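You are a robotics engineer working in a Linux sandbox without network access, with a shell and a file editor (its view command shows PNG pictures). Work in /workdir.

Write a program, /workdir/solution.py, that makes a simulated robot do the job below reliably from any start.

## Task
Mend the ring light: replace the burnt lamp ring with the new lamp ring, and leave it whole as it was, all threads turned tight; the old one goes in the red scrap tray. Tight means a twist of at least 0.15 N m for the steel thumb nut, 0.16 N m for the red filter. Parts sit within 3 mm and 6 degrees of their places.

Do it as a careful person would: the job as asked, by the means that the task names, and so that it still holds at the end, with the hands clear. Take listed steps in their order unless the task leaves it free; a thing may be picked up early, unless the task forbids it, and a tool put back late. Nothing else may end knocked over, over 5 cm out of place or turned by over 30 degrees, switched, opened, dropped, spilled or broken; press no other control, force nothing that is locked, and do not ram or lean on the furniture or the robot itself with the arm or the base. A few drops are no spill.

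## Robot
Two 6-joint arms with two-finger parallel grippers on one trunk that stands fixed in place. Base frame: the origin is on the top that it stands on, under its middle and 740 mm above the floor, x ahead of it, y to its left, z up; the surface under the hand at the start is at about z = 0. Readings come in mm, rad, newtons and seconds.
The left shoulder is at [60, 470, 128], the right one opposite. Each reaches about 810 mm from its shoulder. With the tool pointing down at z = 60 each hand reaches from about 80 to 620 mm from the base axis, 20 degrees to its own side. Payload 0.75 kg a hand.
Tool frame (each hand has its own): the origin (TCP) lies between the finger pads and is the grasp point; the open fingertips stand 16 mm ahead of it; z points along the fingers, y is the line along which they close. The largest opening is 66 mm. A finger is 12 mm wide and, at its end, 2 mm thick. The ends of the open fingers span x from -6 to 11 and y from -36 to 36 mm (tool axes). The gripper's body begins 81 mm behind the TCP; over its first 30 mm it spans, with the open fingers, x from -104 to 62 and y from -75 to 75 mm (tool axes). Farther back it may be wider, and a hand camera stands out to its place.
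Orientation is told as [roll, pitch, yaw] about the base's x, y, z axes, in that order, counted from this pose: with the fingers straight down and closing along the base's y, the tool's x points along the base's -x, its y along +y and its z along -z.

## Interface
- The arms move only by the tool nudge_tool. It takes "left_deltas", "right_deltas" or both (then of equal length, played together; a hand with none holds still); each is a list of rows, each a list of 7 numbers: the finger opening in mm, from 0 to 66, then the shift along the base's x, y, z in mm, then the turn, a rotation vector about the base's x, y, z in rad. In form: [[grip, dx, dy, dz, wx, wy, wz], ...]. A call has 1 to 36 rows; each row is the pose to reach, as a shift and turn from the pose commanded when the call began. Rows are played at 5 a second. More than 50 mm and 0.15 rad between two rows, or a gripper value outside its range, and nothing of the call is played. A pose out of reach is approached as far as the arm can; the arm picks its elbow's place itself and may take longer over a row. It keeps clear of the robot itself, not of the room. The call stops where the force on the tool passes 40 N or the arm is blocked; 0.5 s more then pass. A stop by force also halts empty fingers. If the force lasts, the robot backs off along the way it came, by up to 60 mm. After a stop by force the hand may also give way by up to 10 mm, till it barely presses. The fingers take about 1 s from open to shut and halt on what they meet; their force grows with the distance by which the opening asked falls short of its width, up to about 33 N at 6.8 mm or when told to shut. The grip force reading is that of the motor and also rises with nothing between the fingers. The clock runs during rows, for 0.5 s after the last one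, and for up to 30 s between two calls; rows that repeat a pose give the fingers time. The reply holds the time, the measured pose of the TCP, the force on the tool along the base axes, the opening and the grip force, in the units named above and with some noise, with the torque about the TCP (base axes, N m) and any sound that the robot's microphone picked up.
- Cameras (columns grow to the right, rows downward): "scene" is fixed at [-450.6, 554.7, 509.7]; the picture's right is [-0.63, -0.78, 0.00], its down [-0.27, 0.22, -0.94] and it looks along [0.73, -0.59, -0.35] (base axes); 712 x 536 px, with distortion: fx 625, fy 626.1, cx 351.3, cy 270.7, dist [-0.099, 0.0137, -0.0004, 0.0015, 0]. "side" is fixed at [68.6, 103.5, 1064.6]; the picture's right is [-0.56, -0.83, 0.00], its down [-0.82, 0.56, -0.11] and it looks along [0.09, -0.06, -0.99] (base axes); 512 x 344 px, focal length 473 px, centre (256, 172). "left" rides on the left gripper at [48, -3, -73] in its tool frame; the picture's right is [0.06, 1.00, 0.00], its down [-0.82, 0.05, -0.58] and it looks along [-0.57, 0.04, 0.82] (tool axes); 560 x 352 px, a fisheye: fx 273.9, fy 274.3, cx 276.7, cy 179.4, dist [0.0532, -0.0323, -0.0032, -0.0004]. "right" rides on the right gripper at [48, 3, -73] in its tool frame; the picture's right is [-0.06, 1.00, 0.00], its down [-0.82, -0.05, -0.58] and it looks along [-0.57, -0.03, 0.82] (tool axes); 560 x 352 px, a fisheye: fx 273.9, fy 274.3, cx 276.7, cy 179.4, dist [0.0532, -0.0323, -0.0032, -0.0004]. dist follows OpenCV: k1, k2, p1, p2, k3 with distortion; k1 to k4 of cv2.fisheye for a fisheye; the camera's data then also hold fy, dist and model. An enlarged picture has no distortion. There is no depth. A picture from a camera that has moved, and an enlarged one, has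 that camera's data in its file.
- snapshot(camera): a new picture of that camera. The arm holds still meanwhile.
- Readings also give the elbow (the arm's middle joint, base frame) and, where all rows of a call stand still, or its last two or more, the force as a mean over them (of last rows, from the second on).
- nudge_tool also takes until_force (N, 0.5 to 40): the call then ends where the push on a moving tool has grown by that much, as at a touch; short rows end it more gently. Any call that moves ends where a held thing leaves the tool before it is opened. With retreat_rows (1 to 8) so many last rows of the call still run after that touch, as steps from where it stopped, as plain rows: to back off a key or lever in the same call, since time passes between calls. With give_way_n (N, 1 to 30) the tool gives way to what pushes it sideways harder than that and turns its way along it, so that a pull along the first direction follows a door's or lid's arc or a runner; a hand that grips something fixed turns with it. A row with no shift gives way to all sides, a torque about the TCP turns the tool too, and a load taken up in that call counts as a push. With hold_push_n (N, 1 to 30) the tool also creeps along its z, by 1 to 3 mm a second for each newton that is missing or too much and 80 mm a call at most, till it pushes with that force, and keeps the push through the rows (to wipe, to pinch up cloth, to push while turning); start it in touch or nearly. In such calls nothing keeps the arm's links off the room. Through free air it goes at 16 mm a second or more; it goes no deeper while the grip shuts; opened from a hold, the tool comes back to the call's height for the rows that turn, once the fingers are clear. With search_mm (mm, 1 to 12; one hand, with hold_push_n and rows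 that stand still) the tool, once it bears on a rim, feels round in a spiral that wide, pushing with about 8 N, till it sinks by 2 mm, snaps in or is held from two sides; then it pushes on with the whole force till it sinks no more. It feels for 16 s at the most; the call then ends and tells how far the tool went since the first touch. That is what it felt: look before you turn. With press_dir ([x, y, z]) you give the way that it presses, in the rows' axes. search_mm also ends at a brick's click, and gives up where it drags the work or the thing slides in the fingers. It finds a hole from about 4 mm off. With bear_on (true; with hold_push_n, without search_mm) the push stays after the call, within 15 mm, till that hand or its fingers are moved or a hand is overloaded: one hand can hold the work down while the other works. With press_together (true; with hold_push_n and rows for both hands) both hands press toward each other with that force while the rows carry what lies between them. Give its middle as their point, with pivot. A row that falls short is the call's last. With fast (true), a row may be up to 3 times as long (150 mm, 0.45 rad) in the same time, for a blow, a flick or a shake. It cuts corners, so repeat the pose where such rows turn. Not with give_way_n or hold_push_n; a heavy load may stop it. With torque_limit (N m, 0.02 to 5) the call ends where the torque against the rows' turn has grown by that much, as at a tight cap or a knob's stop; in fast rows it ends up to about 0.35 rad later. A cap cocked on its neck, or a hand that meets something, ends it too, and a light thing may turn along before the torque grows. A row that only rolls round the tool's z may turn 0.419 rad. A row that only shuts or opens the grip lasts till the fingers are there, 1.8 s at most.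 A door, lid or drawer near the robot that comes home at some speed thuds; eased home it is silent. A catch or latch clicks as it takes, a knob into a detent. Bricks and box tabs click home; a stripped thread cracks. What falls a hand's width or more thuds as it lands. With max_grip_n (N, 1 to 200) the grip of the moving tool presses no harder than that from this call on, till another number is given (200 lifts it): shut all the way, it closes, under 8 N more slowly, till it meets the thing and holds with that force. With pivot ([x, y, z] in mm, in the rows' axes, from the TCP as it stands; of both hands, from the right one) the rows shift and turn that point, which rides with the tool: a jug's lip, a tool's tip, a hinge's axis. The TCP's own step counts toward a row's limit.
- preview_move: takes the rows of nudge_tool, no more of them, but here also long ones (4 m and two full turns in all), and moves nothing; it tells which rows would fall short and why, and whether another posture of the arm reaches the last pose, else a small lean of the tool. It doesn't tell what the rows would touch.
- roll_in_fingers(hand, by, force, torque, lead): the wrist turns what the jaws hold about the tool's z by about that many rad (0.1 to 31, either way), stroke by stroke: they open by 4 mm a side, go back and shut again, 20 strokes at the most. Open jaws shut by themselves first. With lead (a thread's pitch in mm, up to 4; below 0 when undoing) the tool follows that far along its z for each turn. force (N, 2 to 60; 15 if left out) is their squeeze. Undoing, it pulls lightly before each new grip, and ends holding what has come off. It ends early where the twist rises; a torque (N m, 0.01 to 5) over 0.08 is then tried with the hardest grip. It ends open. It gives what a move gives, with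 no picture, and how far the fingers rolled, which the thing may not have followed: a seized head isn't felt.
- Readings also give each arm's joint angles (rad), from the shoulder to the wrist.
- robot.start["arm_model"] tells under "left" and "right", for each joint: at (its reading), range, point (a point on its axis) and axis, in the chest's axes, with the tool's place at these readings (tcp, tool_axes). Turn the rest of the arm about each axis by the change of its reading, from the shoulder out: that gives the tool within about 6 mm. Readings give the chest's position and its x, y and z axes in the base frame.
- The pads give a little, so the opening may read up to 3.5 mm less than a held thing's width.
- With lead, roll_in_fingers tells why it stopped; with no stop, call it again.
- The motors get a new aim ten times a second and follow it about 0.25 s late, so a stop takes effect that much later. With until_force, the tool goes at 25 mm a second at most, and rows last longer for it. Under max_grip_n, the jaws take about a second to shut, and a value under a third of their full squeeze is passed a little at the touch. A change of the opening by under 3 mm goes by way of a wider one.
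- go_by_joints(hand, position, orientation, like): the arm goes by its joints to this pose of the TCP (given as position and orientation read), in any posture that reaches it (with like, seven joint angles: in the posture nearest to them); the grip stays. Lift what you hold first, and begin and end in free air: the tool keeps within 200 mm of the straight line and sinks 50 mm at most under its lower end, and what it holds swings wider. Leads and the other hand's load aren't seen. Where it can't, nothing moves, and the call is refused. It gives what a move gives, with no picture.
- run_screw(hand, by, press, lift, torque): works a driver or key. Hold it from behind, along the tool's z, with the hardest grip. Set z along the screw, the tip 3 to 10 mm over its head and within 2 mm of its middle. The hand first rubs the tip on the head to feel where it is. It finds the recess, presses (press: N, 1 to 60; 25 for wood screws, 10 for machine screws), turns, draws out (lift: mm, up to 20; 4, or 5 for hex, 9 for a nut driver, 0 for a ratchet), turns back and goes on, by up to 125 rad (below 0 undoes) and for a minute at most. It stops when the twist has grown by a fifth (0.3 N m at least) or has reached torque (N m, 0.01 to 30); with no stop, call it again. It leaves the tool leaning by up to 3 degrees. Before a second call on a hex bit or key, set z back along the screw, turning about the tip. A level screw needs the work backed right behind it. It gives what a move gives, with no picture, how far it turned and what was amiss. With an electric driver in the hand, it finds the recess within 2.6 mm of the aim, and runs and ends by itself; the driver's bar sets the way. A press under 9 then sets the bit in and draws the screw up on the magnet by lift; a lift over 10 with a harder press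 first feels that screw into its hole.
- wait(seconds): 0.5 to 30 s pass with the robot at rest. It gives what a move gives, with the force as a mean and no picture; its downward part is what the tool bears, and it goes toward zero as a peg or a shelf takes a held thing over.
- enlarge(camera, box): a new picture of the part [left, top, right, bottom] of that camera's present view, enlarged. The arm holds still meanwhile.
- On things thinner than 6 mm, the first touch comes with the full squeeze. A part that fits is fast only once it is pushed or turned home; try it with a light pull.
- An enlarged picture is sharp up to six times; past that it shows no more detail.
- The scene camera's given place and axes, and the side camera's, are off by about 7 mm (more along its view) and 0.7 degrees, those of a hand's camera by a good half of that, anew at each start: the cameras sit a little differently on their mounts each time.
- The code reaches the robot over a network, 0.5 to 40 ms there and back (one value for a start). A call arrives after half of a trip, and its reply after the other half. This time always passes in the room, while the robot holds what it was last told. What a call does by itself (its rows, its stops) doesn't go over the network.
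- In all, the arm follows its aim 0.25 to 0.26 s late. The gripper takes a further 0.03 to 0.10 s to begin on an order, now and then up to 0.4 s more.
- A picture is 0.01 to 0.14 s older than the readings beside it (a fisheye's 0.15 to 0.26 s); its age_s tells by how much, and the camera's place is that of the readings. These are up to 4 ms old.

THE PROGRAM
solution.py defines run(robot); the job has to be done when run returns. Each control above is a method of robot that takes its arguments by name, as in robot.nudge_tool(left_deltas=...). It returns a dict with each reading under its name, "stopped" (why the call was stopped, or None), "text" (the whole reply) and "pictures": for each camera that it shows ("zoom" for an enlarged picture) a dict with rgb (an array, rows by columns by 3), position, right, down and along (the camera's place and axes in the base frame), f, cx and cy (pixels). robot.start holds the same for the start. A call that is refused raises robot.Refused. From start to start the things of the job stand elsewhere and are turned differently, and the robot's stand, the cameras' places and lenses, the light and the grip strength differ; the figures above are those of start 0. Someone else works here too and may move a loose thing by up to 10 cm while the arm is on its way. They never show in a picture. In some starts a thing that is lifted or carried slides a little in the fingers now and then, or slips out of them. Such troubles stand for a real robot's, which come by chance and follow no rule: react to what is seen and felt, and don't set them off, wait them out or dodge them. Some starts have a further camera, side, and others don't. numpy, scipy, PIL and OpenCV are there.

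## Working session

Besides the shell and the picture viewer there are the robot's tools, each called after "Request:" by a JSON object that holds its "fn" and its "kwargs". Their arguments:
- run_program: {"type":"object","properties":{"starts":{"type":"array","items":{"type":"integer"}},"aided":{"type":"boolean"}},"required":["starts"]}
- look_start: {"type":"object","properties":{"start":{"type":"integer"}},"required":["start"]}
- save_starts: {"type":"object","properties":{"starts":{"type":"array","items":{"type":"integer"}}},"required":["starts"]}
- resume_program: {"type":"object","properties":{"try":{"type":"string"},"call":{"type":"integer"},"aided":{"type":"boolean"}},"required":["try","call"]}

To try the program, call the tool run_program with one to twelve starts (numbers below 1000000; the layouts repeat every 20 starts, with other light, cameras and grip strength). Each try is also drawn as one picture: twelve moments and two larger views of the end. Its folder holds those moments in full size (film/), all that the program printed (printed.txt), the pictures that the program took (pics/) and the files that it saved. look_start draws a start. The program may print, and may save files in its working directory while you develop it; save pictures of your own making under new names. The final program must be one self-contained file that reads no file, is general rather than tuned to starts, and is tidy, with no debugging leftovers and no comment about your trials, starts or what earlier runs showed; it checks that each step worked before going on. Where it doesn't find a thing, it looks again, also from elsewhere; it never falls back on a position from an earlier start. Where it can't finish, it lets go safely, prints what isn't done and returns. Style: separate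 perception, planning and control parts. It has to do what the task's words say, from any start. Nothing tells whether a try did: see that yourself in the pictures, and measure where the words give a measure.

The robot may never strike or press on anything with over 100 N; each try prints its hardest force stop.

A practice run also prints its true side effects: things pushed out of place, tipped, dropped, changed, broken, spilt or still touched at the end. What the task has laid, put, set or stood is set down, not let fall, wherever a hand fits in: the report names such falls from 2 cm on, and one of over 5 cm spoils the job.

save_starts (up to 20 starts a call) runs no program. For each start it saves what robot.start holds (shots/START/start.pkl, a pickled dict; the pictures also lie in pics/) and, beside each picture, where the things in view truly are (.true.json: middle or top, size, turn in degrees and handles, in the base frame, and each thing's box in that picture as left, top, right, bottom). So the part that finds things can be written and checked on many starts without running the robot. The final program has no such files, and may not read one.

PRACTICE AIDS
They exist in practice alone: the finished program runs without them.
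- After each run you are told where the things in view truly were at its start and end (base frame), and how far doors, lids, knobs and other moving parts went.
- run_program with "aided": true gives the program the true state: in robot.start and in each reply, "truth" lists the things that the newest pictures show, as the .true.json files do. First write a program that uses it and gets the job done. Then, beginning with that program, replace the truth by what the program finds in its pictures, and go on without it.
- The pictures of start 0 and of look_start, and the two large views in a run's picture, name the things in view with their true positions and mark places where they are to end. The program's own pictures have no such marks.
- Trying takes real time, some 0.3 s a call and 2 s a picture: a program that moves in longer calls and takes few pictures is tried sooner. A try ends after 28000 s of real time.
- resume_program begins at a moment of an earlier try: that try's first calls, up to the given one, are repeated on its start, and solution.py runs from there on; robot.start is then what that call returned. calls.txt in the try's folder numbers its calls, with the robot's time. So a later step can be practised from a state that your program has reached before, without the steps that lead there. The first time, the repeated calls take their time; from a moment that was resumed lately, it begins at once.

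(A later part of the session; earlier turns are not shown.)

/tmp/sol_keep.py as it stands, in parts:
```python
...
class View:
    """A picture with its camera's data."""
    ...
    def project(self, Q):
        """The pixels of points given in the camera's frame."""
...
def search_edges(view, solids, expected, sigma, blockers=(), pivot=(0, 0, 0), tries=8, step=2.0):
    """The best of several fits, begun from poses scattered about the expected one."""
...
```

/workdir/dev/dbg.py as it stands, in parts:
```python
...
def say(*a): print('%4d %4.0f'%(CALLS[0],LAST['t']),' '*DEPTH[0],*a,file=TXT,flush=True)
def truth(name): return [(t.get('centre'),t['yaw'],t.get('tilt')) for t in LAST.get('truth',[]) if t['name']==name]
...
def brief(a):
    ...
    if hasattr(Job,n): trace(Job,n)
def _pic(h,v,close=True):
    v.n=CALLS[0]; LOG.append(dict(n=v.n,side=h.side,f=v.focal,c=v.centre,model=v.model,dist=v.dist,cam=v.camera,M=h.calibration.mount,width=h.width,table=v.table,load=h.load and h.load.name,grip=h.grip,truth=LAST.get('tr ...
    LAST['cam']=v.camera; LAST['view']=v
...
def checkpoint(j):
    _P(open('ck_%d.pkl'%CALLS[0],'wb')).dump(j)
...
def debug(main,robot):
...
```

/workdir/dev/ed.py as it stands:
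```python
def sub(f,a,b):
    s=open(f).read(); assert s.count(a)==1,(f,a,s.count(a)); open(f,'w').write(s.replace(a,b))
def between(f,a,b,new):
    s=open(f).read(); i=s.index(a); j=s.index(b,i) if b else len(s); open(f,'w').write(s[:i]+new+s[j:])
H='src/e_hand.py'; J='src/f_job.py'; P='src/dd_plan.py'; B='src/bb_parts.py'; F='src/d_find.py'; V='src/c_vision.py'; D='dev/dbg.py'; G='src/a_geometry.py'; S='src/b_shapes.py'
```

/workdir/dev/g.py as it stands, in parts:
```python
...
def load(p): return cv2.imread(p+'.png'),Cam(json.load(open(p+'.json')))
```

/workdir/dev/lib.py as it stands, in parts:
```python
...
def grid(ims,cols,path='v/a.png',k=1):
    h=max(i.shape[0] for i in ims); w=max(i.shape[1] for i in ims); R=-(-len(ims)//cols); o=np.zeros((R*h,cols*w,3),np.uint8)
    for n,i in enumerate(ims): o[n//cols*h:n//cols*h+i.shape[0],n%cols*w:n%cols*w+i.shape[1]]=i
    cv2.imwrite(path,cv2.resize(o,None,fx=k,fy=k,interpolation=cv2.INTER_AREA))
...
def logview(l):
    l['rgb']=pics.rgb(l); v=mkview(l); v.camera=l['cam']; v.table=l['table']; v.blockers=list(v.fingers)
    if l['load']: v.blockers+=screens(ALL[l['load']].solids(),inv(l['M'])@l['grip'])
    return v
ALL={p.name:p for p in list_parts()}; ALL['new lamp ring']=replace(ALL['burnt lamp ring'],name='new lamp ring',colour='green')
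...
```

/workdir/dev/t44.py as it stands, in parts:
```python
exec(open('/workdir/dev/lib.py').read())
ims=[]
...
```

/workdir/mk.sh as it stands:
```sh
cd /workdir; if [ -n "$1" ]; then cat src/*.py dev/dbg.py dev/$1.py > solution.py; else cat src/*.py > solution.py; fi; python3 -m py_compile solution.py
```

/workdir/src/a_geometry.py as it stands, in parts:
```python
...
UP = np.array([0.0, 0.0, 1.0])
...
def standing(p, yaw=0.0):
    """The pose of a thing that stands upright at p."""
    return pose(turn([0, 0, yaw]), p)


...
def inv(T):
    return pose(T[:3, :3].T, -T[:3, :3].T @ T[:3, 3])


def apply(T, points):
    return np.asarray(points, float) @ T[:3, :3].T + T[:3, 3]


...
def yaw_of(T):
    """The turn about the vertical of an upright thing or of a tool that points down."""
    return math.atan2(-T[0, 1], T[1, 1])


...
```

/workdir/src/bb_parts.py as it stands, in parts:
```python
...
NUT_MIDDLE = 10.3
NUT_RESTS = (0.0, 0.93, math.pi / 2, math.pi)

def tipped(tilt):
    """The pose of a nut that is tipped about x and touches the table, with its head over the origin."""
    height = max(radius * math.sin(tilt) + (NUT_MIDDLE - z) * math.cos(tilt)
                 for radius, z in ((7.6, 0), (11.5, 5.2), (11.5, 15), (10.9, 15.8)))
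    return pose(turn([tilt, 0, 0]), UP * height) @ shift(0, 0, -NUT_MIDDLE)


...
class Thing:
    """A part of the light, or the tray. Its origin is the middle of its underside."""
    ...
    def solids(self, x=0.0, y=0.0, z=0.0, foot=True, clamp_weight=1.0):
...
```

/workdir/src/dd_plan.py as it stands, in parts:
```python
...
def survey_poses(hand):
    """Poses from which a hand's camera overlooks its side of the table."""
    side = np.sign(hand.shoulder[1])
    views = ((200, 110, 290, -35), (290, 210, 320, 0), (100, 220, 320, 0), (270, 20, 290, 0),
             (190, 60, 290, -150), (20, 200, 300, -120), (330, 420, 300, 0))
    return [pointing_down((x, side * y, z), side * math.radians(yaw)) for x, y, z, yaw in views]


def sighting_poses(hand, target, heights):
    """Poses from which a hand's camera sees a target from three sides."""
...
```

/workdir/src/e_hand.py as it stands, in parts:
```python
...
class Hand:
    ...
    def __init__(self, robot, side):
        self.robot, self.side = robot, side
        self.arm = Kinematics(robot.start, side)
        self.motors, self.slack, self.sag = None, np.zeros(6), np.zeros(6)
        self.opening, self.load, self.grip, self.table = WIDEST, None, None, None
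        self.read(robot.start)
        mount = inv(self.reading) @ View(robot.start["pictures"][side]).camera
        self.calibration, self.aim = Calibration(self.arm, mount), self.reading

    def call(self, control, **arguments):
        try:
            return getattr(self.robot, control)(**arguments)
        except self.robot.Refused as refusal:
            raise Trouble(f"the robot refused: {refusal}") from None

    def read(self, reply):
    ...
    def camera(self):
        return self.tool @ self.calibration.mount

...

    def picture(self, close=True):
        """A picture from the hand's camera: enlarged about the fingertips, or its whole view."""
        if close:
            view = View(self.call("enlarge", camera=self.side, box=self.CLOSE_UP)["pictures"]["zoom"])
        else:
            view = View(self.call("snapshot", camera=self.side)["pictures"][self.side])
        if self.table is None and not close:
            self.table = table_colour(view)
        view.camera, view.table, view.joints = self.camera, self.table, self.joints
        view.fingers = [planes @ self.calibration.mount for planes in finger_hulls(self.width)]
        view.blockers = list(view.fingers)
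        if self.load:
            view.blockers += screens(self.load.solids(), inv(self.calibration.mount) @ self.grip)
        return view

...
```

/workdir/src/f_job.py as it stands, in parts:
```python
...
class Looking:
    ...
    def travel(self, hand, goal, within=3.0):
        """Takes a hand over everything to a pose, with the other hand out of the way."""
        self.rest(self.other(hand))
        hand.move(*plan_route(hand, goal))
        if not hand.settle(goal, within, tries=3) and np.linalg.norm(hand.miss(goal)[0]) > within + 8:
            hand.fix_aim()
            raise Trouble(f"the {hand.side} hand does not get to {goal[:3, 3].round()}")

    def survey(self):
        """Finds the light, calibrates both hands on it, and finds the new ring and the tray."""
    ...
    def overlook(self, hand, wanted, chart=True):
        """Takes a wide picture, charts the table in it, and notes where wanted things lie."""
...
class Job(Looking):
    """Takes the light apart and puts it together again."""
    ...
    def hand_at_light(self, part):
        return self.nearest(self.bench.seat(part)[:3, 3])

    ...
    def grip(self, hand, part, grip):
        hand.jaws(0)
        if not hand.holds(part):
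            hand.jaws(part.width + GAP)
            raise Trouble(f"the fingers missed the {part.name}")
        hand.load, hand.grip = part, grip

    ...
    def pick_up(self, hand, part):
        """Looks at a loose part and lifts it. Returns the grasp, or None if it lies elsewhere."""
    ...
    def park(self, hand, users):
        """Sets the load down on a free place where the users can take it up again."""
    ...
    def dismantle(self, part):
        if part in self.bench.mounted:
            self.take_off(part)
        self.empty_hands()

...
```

Request:
{"fn": "run_program", "kwargs": {"starts": [3,10], "aided": true}}

```text
start 3: the program ran to its end; ended at 312 s after 160 calls; force stops 0; side effects: none; picture: runs/027_start3/film.png
truly, at the start (base frame, mm): lamp ring middle [153.0, -113.0, 7.0], turned -78.0 degrees; reflector ring middle [310.0, 30.0, 82.0], turned -90.0 degrees; diffuser ring middle [310.0, 30.0, 93.0], turned -90.0 degrees; polariser ring middle [310.0, 30.0, 103.0], turned -90.0 degrees; lamp clamp middle [310.0, 30.0, 113.0], turned -90.0 degrees; steel thumb nut middle [310.0, 73.0, 125.0], turned -90.0 degrees; steel thumb nut middle [310.0, -13.0, 125.0], turned -90.0 degrees; red filter middle [310.0, 30.0, 124.0], turned -90.0 degrees; burnt lamp ring middle [310.0, 30.0, 69.0], turned -90.0 degrees; red scrap tray top [280.0, -270.0, 4.0], turned -90.0 degrees; scrap tray middle [280.0, -270.0, 14.0], turned -90.0 degrees; ring light leaflet middle [573.0, -61.0, 133.0], turned -93.0 degrees
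truly, at the end (base frame, mm): lamp ring middle [153.0, -113.0, 7.0], turned -78.0 degrees; lamp clamp middle [310.0, 30.0, 113.0], turned -90.0 degrees; steel thumb nut middle [310.0, 73.0, 125.0], turned -90.0 degrees; steel thumb nut middle [387.0, -119.0, 12.0], turned -67.0 degrees; red filter middle [310.0, 30.0, 124.0], turned -90.0 degrees; burnt lamp ring middle [310.0, 30.0, 69.0], turned -90.0 degrees; red scrap tray top [280.0, -270.0, 4.0], turned -90.0 degrees; scrap tray middle [280.0, -270.0, 14.0], turned -90.0 degrees; ring light leaflet middle [573.0, -61.0, 133.0], turned -93.0 degrees; notebook middle [600.0, 490.0, 7.0], turned -82.0 degrees
CRASH Trouble('the fingers missed the right thumb nut')

start 10: the program ran to its end; ended at 719 s after 355 calls; force stops 1, the hardest at 42 N; side effects: rl nut1 is still touched; picture: runs/027_start10/film.png
truly, at the start (base frame, mm): lamp ring middle [81.0, -75.0, 7.0], turned -164.0 degrees; reflector ring middle [210.0, 80.0, 82.0], turned -90.0 degrees; diffuser ring middle [210.0, 80.0, 93.0], turned -90.0 degrees; polariser ring middle [210.0, 80.0, 103.0], turned -90.0 degrees; lamp clamp middle [210.0, 80.0, 113.0], turned -90.0 degrees; steel thumb nut middle [210.0, 123.0, 125.0], turned -90.0 degrees; steel thumb nut middle [210.0, 37.0, 125.0], turned -90.0 degrees; red filter middle [210.0, 80.0, 124.0], turned -90.0 degrees; burnt lamp ring middle [210.0, 80.0, 69.0], turned -90.0 degrees; red scrap tray top [246.0, -56.0, 4.0], turned -66.0 degrees; ring light leaflet middle [483.0, 190.0, 133.0], turned -84.0 degrees; scrap tray middle [246.0, -56.0, 14.0], turned -66.0 degrees
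truly, at the end (base frame, mm): lamp ring middle [81.0, -75.0, 7.0], turned -164.0 degrees; reflector ring middle [210.0, 80.0, 82.0], turned -90.0 degrees; diffuser ring middle [210.0, 80.0, 93.0], turned -90.0 degrees; polariser ring middle [210.0, 80.0, 103.0], turned -90.0 degrees; lamp clamp middle [210.0, 80.0, 113.0], turned -90.0 degrees; steel thumb nut middle [210.0, 123.0, 125.0], turned -90.0 degrees; steel thumb nut middle [74.0, 170.0, 42.0], turned 33.0 degrees; red filter middle [210.0, 80.0, 124.0], turned -90.0 degrees; burnt lamp ring middle [210.0, 80.0, 69.0], turned -90.0 degrees; red scrap tray top [246.0, -56.0, 4.0], turned -66.0 degrees; scrap tray middle [246.0, -56.0, 14.0], turned -66.0 degrees; pen pot middle [550.0, -420.0, 49.0], turned -90.0 degrees; ring light leaflet middle [483.0, 190.0, 133.0], turned -84.0 degrees; steel parts dish middle [520.0, -690.0, 21.0], turned -90.0 degrees
CRASH Trouble('stopped in row 4 (left hand): the force on the tool passed its limit at 42 N (the readings are from after the stop); the commanded pose is now the measured one')
```

```bash
cd /workdir; for r in 027_start3 027_start10; do echo $r; awk '/pick_up/{p=1} p' runs/$r/log.txt | grep -v "sight\|roll\|back\|settle\|push" | awk '/STATE/{s=1;print;next} /pick_up/{s=0} !s' | sed 's/(\[[0-9]*.0, [0-9]*.0, 125.0\], -90.0, 0), //' | cut -c1-200; done
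```

```text
027_start3
 100  205  > pick_up right right thumb nut
 101  210   travel right [ 301.1 -126.8   62. ]/173 [-0.6  2.8  1. ] lean 0.60
 103  211   find right thumb nut [ 310.2 -128.4    0. ]/-107 [([291.0, -127.0, 8.0], 153.0, 0)]
 104  213   travel right [ 301.6 -127.3   40.8]/173 [-0.6 -0.2  0.9] lean 0.60
 105  213   find right thumb nut [ 310.2 -128.4    0. ]/-107 [([291.0, -127.0, 8.0], 153.0, 0)]
 109  218   grip [ -0.  -67.3 166.    0.    6.7  -1.7] w 22.3 at [ 321.4 -129.6   43.6] [([290.0, -126.0, 44.0], 153.0, 1)]
 109  218  > park right [right]
 111  230   travel right [ 338.9 -128.6  170. ]/3 [1.2 1.2 0.2] lean 0.77
 113  234   travel right [ 304.5 -130.3   62. ]/3 [-0.8  0.9 -0.3] lean 0.77
 114  234   grip [ -0.  -67.3 166.    0.    6.7  -1.7] w 22.3 at [ 310.8 -130.8   40. ] [([293.0, -129.0, 50.0], -56.0, 79)]
 121  243   touch True 1.3 [-2.2 -3.5  7.4]
 124  246   tipped find 1.57 [ 306.  -127.8    1.8]/-87 fit0.72 [([290.0, -126.0, 12.0], -89.0, 90)]
 124  246   lower_to [ 310. -130.    0.]/-87 True
 124  246  STATE 1.5707963267948966 [([290.0, -126.0, 12.0], -89.0, 90)]
 151  299  > pick_up right right thumb nut
 152  304   travel right [ 297.3 -128.3   62. ]/-177 [-2.3  2.  -0.4] lean 0.60
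 154  304   tipped find 1.57 [ 301.9 -127.4    0. ]/-96 fit0.01 [([387.0, -119.0, 12.0], -67.0, 90)]
 155  307   travel right [ 293.3 -126.5   40.8]/174 [-0.3 -0.4  0.8] lean 0.60
 156  307   tipped find 1.57 [ 301.4 -126.1   -0. ]/-98 fit0.01 [([387.0, -119.0, 12.0], -67.0, 90)]
 160  312  ! pick_up the fingers missed the right thumb nut
 160  312  Trouble('the fingers missed the right thumb nut')
 160  312  cpu 44.403340073
027_start10
  92  201  > pick_up left right thumb nut
  94  210   travel left [ 77.7 164.1  62. ]/37 [ 1.4 -0.5  1.8] lean 0.60
  96  212   find right thumb nut [ 69.4 160.3   0. ]/-2 [([80.0, 169.0, 8.0], 18.0, 0)]
  97  214   travel left [ 76.3 165.6  40.8]/37 [-1.  -0.6 -0.5] lean 0.60
  98  214   find right thumb nut [ 69.1 160.9   0. ]/-2 [([80.0, 169.0, 8.0], 18.0, 0)]
 102  218   grip [ -0.  -67.3 166.    0.    6.7  -1.7] w 22.6 at [ 60.4 152.4  42.6] [([81.0, 168.0, 44.0], 20.0, 1)]
 102  218  > park left [left]
 104  231   travel left [ 48.6 140.5 170. ]/-138 [1.  0.8 1. ] lean 0.77
 106  235   travel left [ 74.1 163.7  62. ]/-138 [ 0.8  0.3 -0.7] lean 0.77
 107  235   grip [ -0.  -67.3 166.    0.    6.7  -1.7] w 22.4 at [ 69.2 159.7  40.4] [([80.0, 167.0, 51.0], 164.0, 79)]
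 112  241   touch True 1.0 [-0.4  2.6  5.6]
 115  244   tipped find 1.57 [ 75.4 160.    1.3]/132 fit0.64 [([84.0, 166.0, 12.0], 135.0, 90)]
 115  244   lower_to [ 70. 160.   0.]/132 True
 115  244  STATE 1.5707963267948966 [([84.0, 166.0, 12.0], 135.0, 90)]
 141  301  > pick_up left right thumb nut
 142  306   travel left [ 81.9 165.9  62. ]/42 [ 1.1 -0.6  1.2] lean 0.60
 144  307   tipped find 1.57 [ 74.9 159.6  -0.5]/132 fit0.56 [([84.0, 166.0, 12.0], 135.0, 90)]
 145  309   travel left [ 81.4 165.4  40.8]/42 [-1.   0.8  0.5] lean 0.60
 146  309   tipped find 1.57 [ 74.7 159.8  -1.3]/131 fit0.48 [([84.0, 166.0, 12.0], 135.0, 90)]
 151  315   grip [44.5 -0.   0.   0.   6.2 -1.1] w 22.4 at [ 66.2 152.3  44.4] [([83.0, 167.0, 48.0], 133.0, 90)]
 151  315  > park left [left]
 153  327   travel left [ 63.8 132.2 170. ]/-103 [ 0.6 -0.1  2. ] lean 0.78
 155  332   travel left [ 71.2 165.5  62. ]/-103 [ 1.3  0.2 -1.4] lean 0.78
 156  332   grip [44.5 -0.   0.   0.   6.2 -1.1] w 22.4 at [ 68.8 159.7  41.9] [([80.0, 170.0, 50.0], 63.0, 11)]
 163  341   touch True -0.3 [-0.5  4.7  9.3]
 166  344   find right thumb nut [ 72.5 159.6   0. ]/-12 [([83.0, 167.0, 8.0], 64.0, 0)]
 166  344   lower_to [ 70. 160.   0.]/-13 True
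 166  344  STATE 0.0 [([83.0, 167.0, 8.0], 64.0, 0)]
 192  400  > pick_up left right thumb nut
 194  414   travel left [ 63.8 160.   62. ]/177 [ 2.  -0.4 -0.7] lean 0.60
 196  414   find right thumb nut [ 72.9 156.8   0. ]/-12 [([83.0, 167.0, 8.0], 64.0, 0)]
 197  417   travel left [ 64.2 157.2  40.8]/177 [-1.1 -0.2  0.1] lean 0.60
 198  417   find right thumb nut [ 72.7 156.6   0. ]/-12 [([83.0, 167.0, 8.0], 64.0, 0)]
 202  421   grip [ -0.  -29.4 176.6   0.    3.2  -3.8] w 22.6 at [ 82.8 156.2  38. ] [([82.0, 168.0, 43.0], 64.0, 1)]
 202  421  > park left [left]
 203  428   travel left [ 37.  129.9 170. ]/-138 [-0.8  0.4  3.3] lean 0.33
 205  432   travel left [ 70.5 160.5  62. ]/-138 [1.4 0.1 0.6] lean 0.33
 206  432   grip [ -0.  -29.4 176.6   0.    3.2  -3.8] w 22.6 at [ 68.6 159.9  37.8] [([78.0, 169.0, 48.0], 119.0, 54)]
 212  439   touch True -0.1 [-0.5 -1.3  4.7]
 215  442   tipped find 0.93 [ 72.6 158.8   3.8]/138 fit0.46 [([79.0, 167.0, 11.0], 118.0, 45)]
 215  442   lower_to [ 70. 160.   0.]/132 True
 215  442  STATE 0.93 [([79.0, 167.0, 11.0], 118.0, 45)]
 241  497  > pick_up left right thumb nut
 242  502   travel left [ 78.4 165.3  62. ]/48 [1.1 0.1 0.2] lean 0.60
 244  503   tipped find 0.93 [ 71.3 159.8   2.2]/130 fit0.41 [([79.0, 167.0, 11.0], 118.0, 45)]
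 246  507   travel left [ 78.  165.4  40.8]/40 [-0.7 -0.8  1.5] lean 0.60
 247  507   tipped find 0.93 [ 71.7 161.    2.2]/130 fit0.39 [([79.0, 167.0, 11.0], 118.0, 45)]
 252  513   grip [16.  -0.   0.   0.   2.3 -2.4] w 22.7 at [ 67.  155.5  38.2] [([80.0, 166.0, 46.0], 118.0, 45)]
 252  513  > park left [left]
 253  521   travel left [ 67.9 114.1 170. ]/-93 [0.2 0.5 1.3] lean 0.28
 255  525   travel left [ 70.  160.2  62. ]/-93 [ 2.   0.3 -0.8] lean 0.28
 256  525   grip [16.  -0.   0.   0.   2.3 -2.4] w 22.2 at [ 68.1 159.7  40.7] [([77.0, 173.0, 46.0], -19.0, 5)]
 261  531   touch True 2.4 [-0.2  1.9  4.6]
 264  534   find right thumb nut [ 70.6 162.5   0. ]/-3 [([80.0, 172.0, 8.0], -15.0, 0)]
 264  534   lower_to [ 70. 160.   0.]/-3 True
 264  534  STATE 0.0 [([80.0, 172.0, 8.0], -15.0, 0)]
 290  589  > pick_up left right thumb nut
 292  602   travel left [ 61.9 161.4  62. ]/-173 [ 2.3 -0.   0. ] lean 0.60
 294  602   find right thumb nut [ 70.6 161.7   0. ]/-3 [([80.0, 172.0, 8.0], -15.0, 0)]
 295  605   travel left [ 62.  160.6  40.8]/-173 [-0.3 -0.1  0.3] lean 0.60
 296  605   find right thumb nut [ 70.4 161.8   0. ]/-3 [([80.0, 172.0, 8.0], -15.0, 0)]
 300  609   grip [ -0.  -67.3 166.    0.    6.7  -1.7] w 22.4 at [ 82.  163.4  42.9] [([79.0, 173.0, 43.0], -15.0, 1)]
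 300  609  > park left [left]
 301  616   travel left [ 48.6 140.5 170. ]/-138 [-0.3 -0.7  2. ] lean 0.77
 303  620   travel left [ 74.1 163.7  62. ]/-138 [0.8 0.4 0.6] lean 0.77
 304  620   grip [ -0.  -67.3 166.    0.    6.7  -1.7] w 22.4 at [ 69.3 159.6  39.1] [([80.0, 167.0, 51.0], -23.0, 79)]
 310  628   touch True 0.2 [0.  2.  6.1]
 313  631   tipped find 1.57 [ 74.2 161.2   1.7]/132 fit0.65 [([82.0, 168.0, 12.0], -46.0, 90)]
 313  631   lower_to [ 70. 160.   0.]/132 True
 313  631  STATE 1.5707963267948966 [([82.0, 168.0, 12.0], -46.0, 90)]
 339  688  > pick_up left right thumb nut
 340  696   travel left [ 71.9 159.2  62. ]/-138 [ 1.  -0.7  0.2] 
 342  697   tipped find 1.57 [ 75.  159.3   0.4]/132 fit0.44 [([82.0, 168.0, 12.0], -46.0, 90)]
 344  700   travel left [ 72.8 157.3  40.8]/-138 [-0.1  0.8 -0.5] 
 345  700   tipped find 1.57 [ 75.2 158.9   1.2]/131 fit0.46 [([82.0, 168.0, 12.0], -46.0, 90)]
 349  705   grip [  -0.   113.2 -138.7   -0.     4.7    4.1] w 22.7 at [ 80.9 164.7  43.9] [([83.0, 167.0, 48.0], -46.0, 90)]
 349  705  > park left [left]
 351  716   travel left [ 69.4 160.  170. ]/-3 [-0.5 -0.2  0.2] lean 1.37
 353  718   travel left [ 59.8 160.5  62. ]/-3 [ 1.   0.5 -0.2] lean 1.37
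 354  718   grip [  -0.   113.2 -138.7   -0.     4.7    4.1] w 22.7 at [ 69.  159.5  49.5] [([74.0, 172.0, 56.0], 34.0, 169)]
 355  719   STOPPED stopped in row 4 (left hand): the force on the tool passed its limit at 42 N (the readings [-0.7, -1.2, 2.4] [0.0, 0.3, -0.4] [63.4, 173.8, 41.4] [300.9, -423.2, 256.3]
 355  719   ! move stopped in row 4 (left hand): the force on the tool passed its limit at 42 N (the readings are from after the stop); the commanded pose is now the measured one
 355  719  Trouble('stopped in row 4 (left hand): the force on the tool passed its limit at 42 N (the readings are from after the stop); the commanded pose is now the measured one')
 355  719  cpu 72.16854612799999
```

View /workdir/runs/027_start10/film.png

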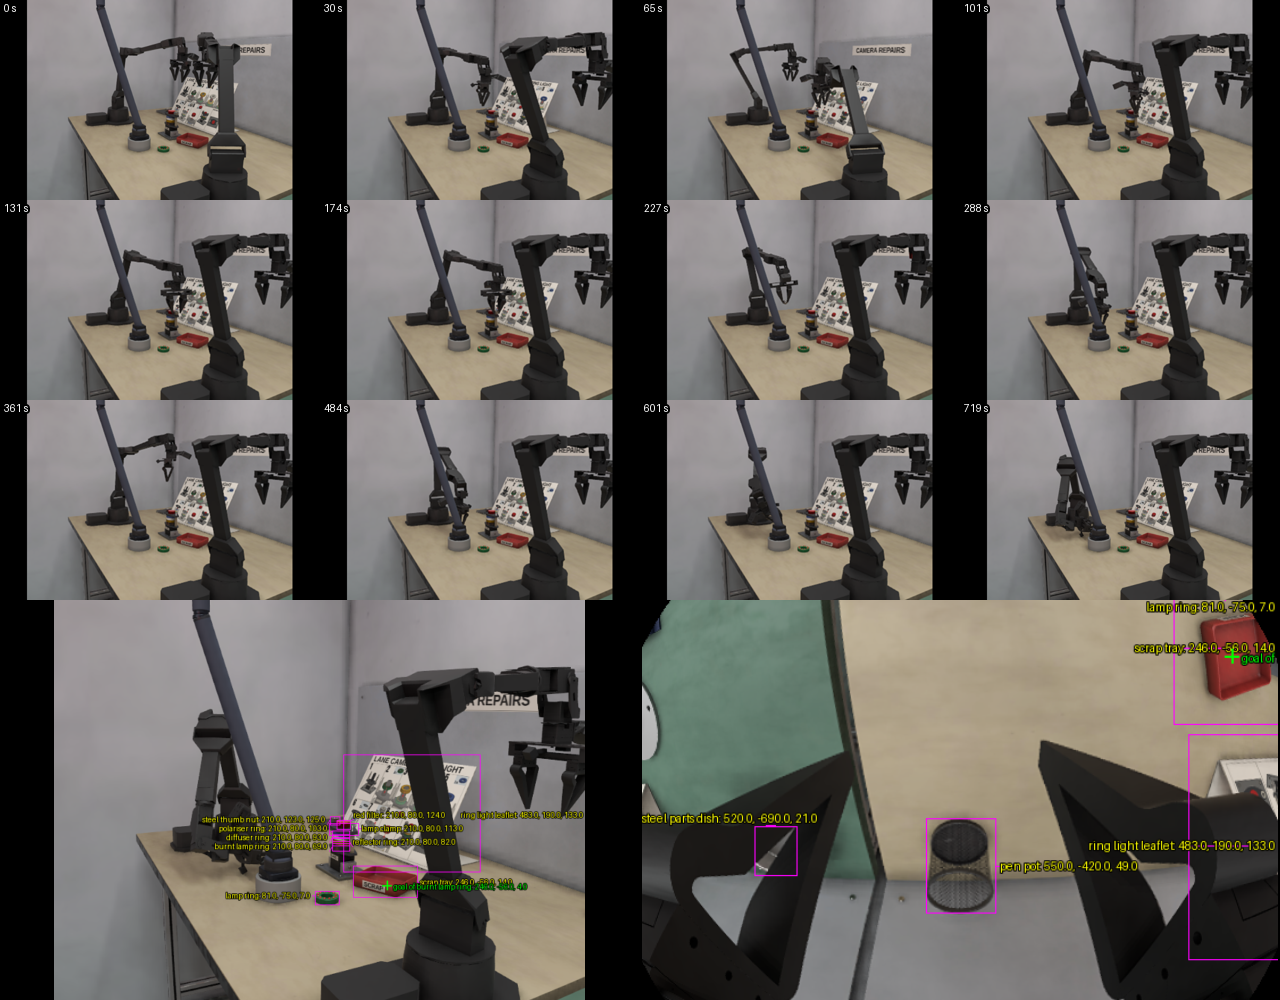

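```bash
cd /workdir; cat > dev/t46.py <<'E'
exec(open('/workdir/dev/lib.py').read())
ims=[]
for run in sys.argv[1:]:
    for l in pics.load(run):
        if 'nut' not in l or l['model']: continue
        place,tilt=l['nut']; v=logview(l); nut=replace(ALL['right thumb nut'],tilt=tilt)
        Q=apply(inv(l['cam'])@place,[[0,0,10]]); s=l['f'][0]/Q[0,2]; u=v.project(Q)[0]; r=int(24*s)
        if l['cam'][2,3]>200 and len(ims)%4: continue
        im=cv2.getRectSubPix(v.rgb[...,::-1].copy(),(2*r,2*r),tuple(map(float,u))); im=cv2.resize(im,(220,220),interpolation=cv2.INTER_AREA); cv2.putText(im,'%d t%.1f'%(l['n'],tilt),(2,14),0,.5,(0,255,255)); ims.append(im)
grid(ims,6)
E
python3 dev/t46.py 027_start3 027_start10
```

```text
(no output)
```

View /workdir/v/a.png

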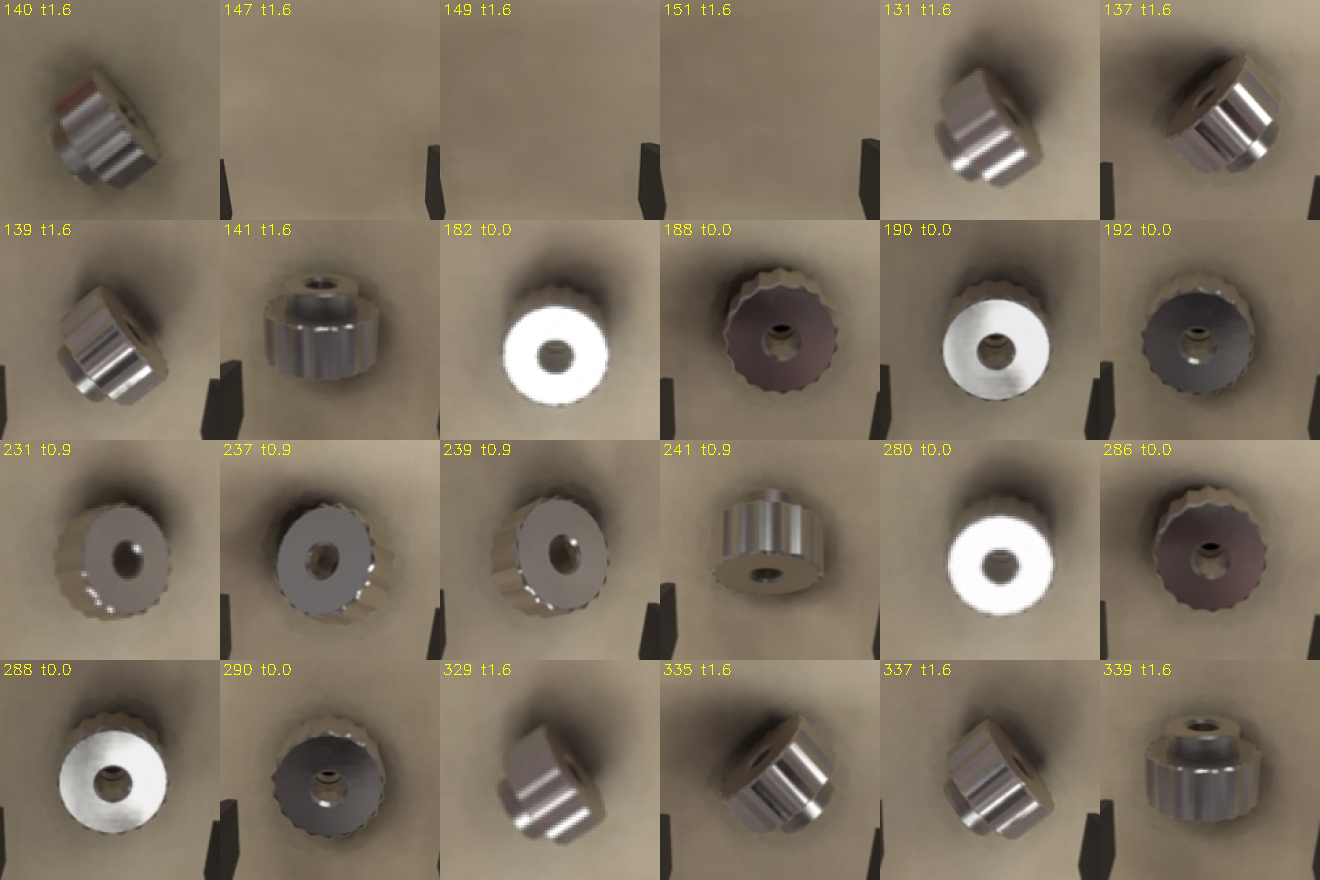

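```bash
cd /workdir; python3 - <<'E'
exec(open('dev/ed.py').read())
sub(H,'''        mount = inv(self.reading) @ View(robot.start["pictures"][side]).camera
''','''        self.lens = View(robot.start["pictures"][side])
        mount = inv(self.reading) @ self.lens.camera
''')
between(H,'    def picture(self','        if self.table is None','''    def box_about(self, p):
        """A small part of the camera's view, round a place."""
        middle = self.lens.project(apply(inv(self.camera), [p]))[0]
        corner = np.clip(middle - 64, 0, np.array(self.lens.rgb.shape[1::-1]) - 128).astype(int)
        return np.r_[corner, corner + 128].tolist()

    def picture(self, close=True, about=None):
        """A picture from the hand's camera: enlarged about the fingertips or a place, or its whole view."""
        if close:
            box = self.CLOSE_UP if about is None else self.box_about(about)
            view = View(self.call("enlarge", camera=self.side, box=box)["pictures"]["zoom"])
        else:
            view = View(self.call("snapshot", camera=self.side)["pictures"][self.side])
''')
sub(D,'def _pic(h,v,close=True):','def _pic(h,v,close=True,about=None):')
sub(B,'NUT_RESTS = (0.0, 0.93,','NUT_RESTS = (0.0, math.pi / 4,')
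E
cat > dev/e9.py <<'E'
def main(robot):
    j=Job(robot); b=j.bench; j.survey(); nut=b.parts[5]; j.dismantle(nut); checkpoint(j)
    hand=j.hand_at_light(nut); real=Job.find
    def find(s,view,thing):
        t0=thing.tilt; thing.tilt=min(NUT_RESTS,key=lambda t:abs(t-thing.tilt))
        if not thing.tilt:
            r=real(s,view,thing); thing.tilt=t0*(t0<1e-5); return r
        fit=search_edges(view,thing.solids(),inv(view.camera)@thing.place,np.r_[.012,.012,.01 if thing.round else .15,4,4,1.5],view.blockers,(0,0,10),10,1.0)
        T=view.camera@fit.T; say('tipped find %.2f'%thing.tilt,brief(T),brief(fit),[t for t in truth('steel thumb nut') if t[0][2]<30])
        return standing((*T[:2,3],0),yaw_of(T))
    Job.find=find
    def shoot():
        p=nut.place[:3,3]; note=(nut.place.copy(),nut.tilt)
        for T in sighting_poses(hand,p,[250]*3)[1:]+survey_poses(hand)[:3]:
            with suppress(Trouble): j.travel(hand,T,15); j.overlook(hand,[]); LOG[-1]['nut']=note
        for T in sighting_poses(hand,p,[175]*3):
            with suppress(Trouble): j.travel(hand,T,15); hand.picture(about=p+UP*10); LOG[-1]['nut']=note
    old,gr=Thing.tip_up,Thing.grasps
    def step(to,back):
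        t0=nut.tilt
        if to is not None:
            nut.tilt=nut.tilt or 1e-6
            Thing.grasps=lambda s: gr(s)[-1:] if t0 else gr(s)[:1]
            def tip_up(s,grip):
                held=grip@tipped(s.tilt)@standing((0,0,0),math.pi*(t0<.1)); s.tilt=to; return held@inv(tipped(to))
            Thing.tip_up=tip_up
        for _ in range(3):
            if j.pick_up(hand,nut): break
        Thing.tip_up=old; Thing.grasps=(lambda s:gr(s)[-1:]) if back else gr
        j.park(hand,{hand}); Thing.grasps=gr
        say('STATE',nut.tilt,[t for t in truth('steel thumb nut') if t[0][2]<30]); shoot()
    for a in ((1.37,1),(2.94,0),(None,0),(None,0),(.8,0),(None,0)): step(*a)
def run(robot): debug(main,robot)
E
sh mk.sh e9
```

```text
(no output)
```

Request:
{"fn": "run_program", "kwargs": {"starts": [104,107,111,116], "aided": true}}

```text
start 104: the program ran to its end; ended at 577 s after 309 calls; force stops 0; side effects: none; picture: runs/028_start104/film.png
truly, at the start (base frame, mm): lamp ring middle [337.0, 149.0, 7.0], turned -112.0 degrees; reflector ring middle [260.0, 80.0, 82.0], turned -90.0 degrees; diffuser ring middle [260.0, 80.0, 93.0], turned -90.0 degrees; polariser ring middle [260.0, 80.0, 103.0], turned -90.0 degrees; lamp clamp middle [260.0, 80.0, 113.0], turned -90.0 degrees; steel thumb nut middle [260.0, 123.0, 125.0], turned -90.0 degrees; steel thumb nut middle [260.0, 37.0, 125.0], turned -90.0 degrees; red filter middle [260.0, 80.0, 124.0], turned -90.0 degrees; burnt lamp ring middle [260.0, 80.0, 69.0], turned -90.0 degrees; red scrap tray top [230.0, -220.0, 4.0], turned -90.0 degrees; ring light leaflet middle [507.0, 2.0, 133.0], turned -94.0 degrees; scrap tray middle [230.0, -220.0, 14.0], turned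 -90.0 degrees
truly, at the end (base frame, mm): lamp ring middle [337.0, 149.0, 7.0], turned -112.0 degrees; reflector ring middle [260.0, 80.0, 82.0], turned -90.0 degrees; diffuser ring middle [260.0, 80.0, 93.0], turned -90.0 degrees; polariser ring middle [260.0, 80.0, 103.0], turned -90.0 degrees; lamp clamp middle [260.0, 80.0, 113.0], turned -90.0 degrees; steel thumb nut middle [172.0, 190.0, 8.0], turned 78.0 degrees; steel thumb nut middle [260.0, 37.0, 125.0], turned -90.0 degrees; red filter middle [260.0, 80.0, 124.0], turned -90.0 degrees; burnt lamp ring middle [260.0, 80.0, 69.0], turned -90.0 degrees; red scrap tray top [230.0, -220.0, 4.0], turned -90.0 degrees; scrap tray middle [230.0, -220.0, 14.0], turned -90.0 degrees; pen pot middle [600.0, -420.0, 49.0], turned -90.0 degrees; ring light leaflet middle [509.0, 1.0, 133.0], turned -94.0 degrees
CRASH Trouble('stopped in row 8 (left hand): the held thing left the tool; the commanded pose is now the measured one')

start 107: the program ran to its end; ended at 423 s after 231 calls; force stops 0; side effects: none; picture: runs/028_start107/film.png
truly, at the start (base frame, mm): lamp ring middle [323.0, -118.0, 7.0], turned -15.0 degrees; reflector ring middle [360.0, 30.0, 82.0], turned -90.0 degrees; diffuser ring middle [360.0, 30.0, 93.0], turned -90.0 degrees; polariser ring middle [360.0, 30.0, 103.0], turned -90.0 degrees; lamp clamp middle [360.0, 30.0, 113.0], turned -90.0 degrees; steel thumb nut middle [360.0, 73.0, 125.0], turned -90.0 degrees; steel thumb nut middle [360.0, -13.0, 125.0], turned -90.0 degrees; red filter middle [360.0, 30.0, 124.0], turned -90.0 degrees; burnt lamp ring middle [360.0, 30.0, 69.0], turned -90.0 degrees; red scrap tray top [259.0, 2.0, 4.0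], turned -87.0 degrees; scrap tray middle [259.0, 2.0, 14.0], turned -87.0 degrees; ring light leaflet middle [545.0, -27.0, 133.0], turned -103.0 degrees
truly, at the end (base frame, mm): lamp ring middle [323.0, -118.0, 7.0], turned -15.0 degrees; reflector ring middle [360.0, 30.0, 82.0], turned -90.0 degrees; diffuser ring middle [360.0, 30.0, 93.0], turned -90.0 degrees; polariser ring middle [360.0, 30.0, 103.0], turned -90.0 degrees; lamp clamp middle [360.0, 30.0, 113.0], turned -90.0 degrees; steel thumb nut middle [320.0, 147.0, 12.0], turned -108.0 degrees; steel thumb nut middle [360.0, -13.0, 125.0], turned -90.0 degrees; red filter middle [360.0, 30.0, 124.0], turned -90.0 degrees; burnt lamp ring middle [360.0, 30.0, 69.0], turned -90.0 degrees; red scrap tray top [259.0, 2.0, 4.0], turned -87.0 degrees; scrap tray middle [259.0, 2.0, 14.0], turned -87.0 degrees; ring light leaflet middle [545.0, -27.0, 133.0], turned -103.0 degrees
CRASH Trouble('the fingers missed the left thumb nut')

start 111: the program ran to its end; ended at 671 s after 393 calls; force stops 0; side effects: none; picture: runs/028_start111/film.png
truly, at the start (base frame, mm): lamp ring middle [200.0, -213.0, 7.0], turned -46.0 degrees; reflector ring middle [360.0, 80.0, 82.0], turned -90.0 degrees; diffuser ring middle [360.0, 80.0, 93.0], turned -90.0 degrees; polariser ring middle [360.0, 80.0, 103.0], turned -90.0 degrees; lamp clamp middle [360.0, 80.0, 113.0], turned -90.0 degrees; steel thumb nut middle [360.0, 123.0, 125.0], turned -90.0 degrees; steel thumb nut middle [360.0, 37.0, 125.0], turned -90.0 degrees; red filter middle [360.0, 80.0, 124.0], turned -90.0 degrees; burnt lamp ring middle [360.0, 80.0, 69.0], turned -90.0 degrees; red scrap tray top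 [247.0, 74.0, 4.0], turned 7.0 degrees; scrap tray middle [247.0, 74.0, 14.0], turned 7.0 degrees; ring light leaflet middle [607.0, 148.0, 133.0], turned -89.0 degrees
truly, at the end (base frame, mm): lamp ring middle [200.0, -213.0, 7.0], turned -46.0 degrees; reflector ring middle [360.0, 80.0, 82.0], turned -90.0 degrees; diffuser ring middle [360.0, 80.0, 93.0], turned -90.0 degrees; polariser ring middle [360.0, 80.0, 103.0], turned -90.0 degrees; lamp clamp middle [360.0, 80.0, 113.0], turned -90.0 degrees; steel thumb nut middle [289.0, 224.0, 8.0], turned -179.0 degrees; steel thumb nut middle [360.0, 37.0, 125.0], turned -90.0 degrees; red filter middle [360.0, 80.0, 124.0], turned -90.0 degrees; burnt lamp ring middle [360.0, 80.0, 69.0], turned -90.0 degrees; red scrap tray top [247.0, 74.0, 4.0], turned 7.0 degrees; scrap tray middle [247.0, 74.0, 14.0], turned 7.0 degrees; ring light leaflet middle [611.0, 147.0, 133.0], turned -89.0 degrees

start 116: the program ran to its end; ended at 482 s after 262 calls; force stops 0; side effects: none; picture: runs/028_start116/film.png
truly, at the start (base frame, mm): lamp ring middle [212.0, -101.0, 7.0], turned 22.0 degrees; reflector ring middle [260.0, 30.0, 82.0], turned -90.0 degrees; diffuser ring middle [260.0, 30.0, 93.0], turned -90.0 degrees; polariser ring middle [260.0, 30.0, 103.0], turned -90.0 degrees; lamp clamp middle [260.0, 30.0, 113.0], turned -90.0 degrees; steel thumb nut middle [260.0, 73.0, 125.0], turned -90.0 degrees; steel thumb nut middle [260.0, -13.0, 125.0], turned -90.0 degrees; red filter middle [260.0, 30.0, 124.0], turned -90.0 degrees; burnt lamp ring middle [260.0, 30.0, 69.0], turned -90.0 degrees; red scrap tray top [230.0, -270.0, 4.0], turned -90.0 degrees; ring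 light leaflet middle [465.0, 46.0, 133.0], turned -81.0 degrees; scrap tray middle [230.0, -270.0, 14.0], turned -90.0 degrees
truly, at the end (base frame, mm): lamp ring middle [212.0, -101.0, 7.0], turned 22.0 degrees; reflector ring middle [260.0, 30.0, 82.0], turned -90.0 degrees; diffuser ring middle [260.0, 30.0, 93.0], turned -90.0 degrees; polariser ring middle [260.0, 30.0, 103.0], turned -90.0 degrees; lamp clamp middle [260.0, 30.0, 113.0], turned -90.0 degrees; steel thumb nut middle [223.0, 181.0, 11.0], turned 25.0 degrees; steel thumb nut middle [260.0, -13.0, 125.0], turned -90.0 degrees; red filter middle [260.0, 30.0, 124.0], turned -90.0 degrees; burnt lamp ring middle [260.0, 30.0, 69.0], turned -90.0 degrees; red scrap tray top [230.0, -270.0, 4.0], turned -90.0 degrees; ring light leaflet middle [465.0, 46.0, 133.0], turned -81.0 degrees; scrap tray middle [230.0, -270.0, 14.0], turned -90.0 degrees; pen pot middle [600.0, -470.0, 49.0], turned -90.0 degrees
CRASH Trouble('the left thumb nut is not in the fingers')
```

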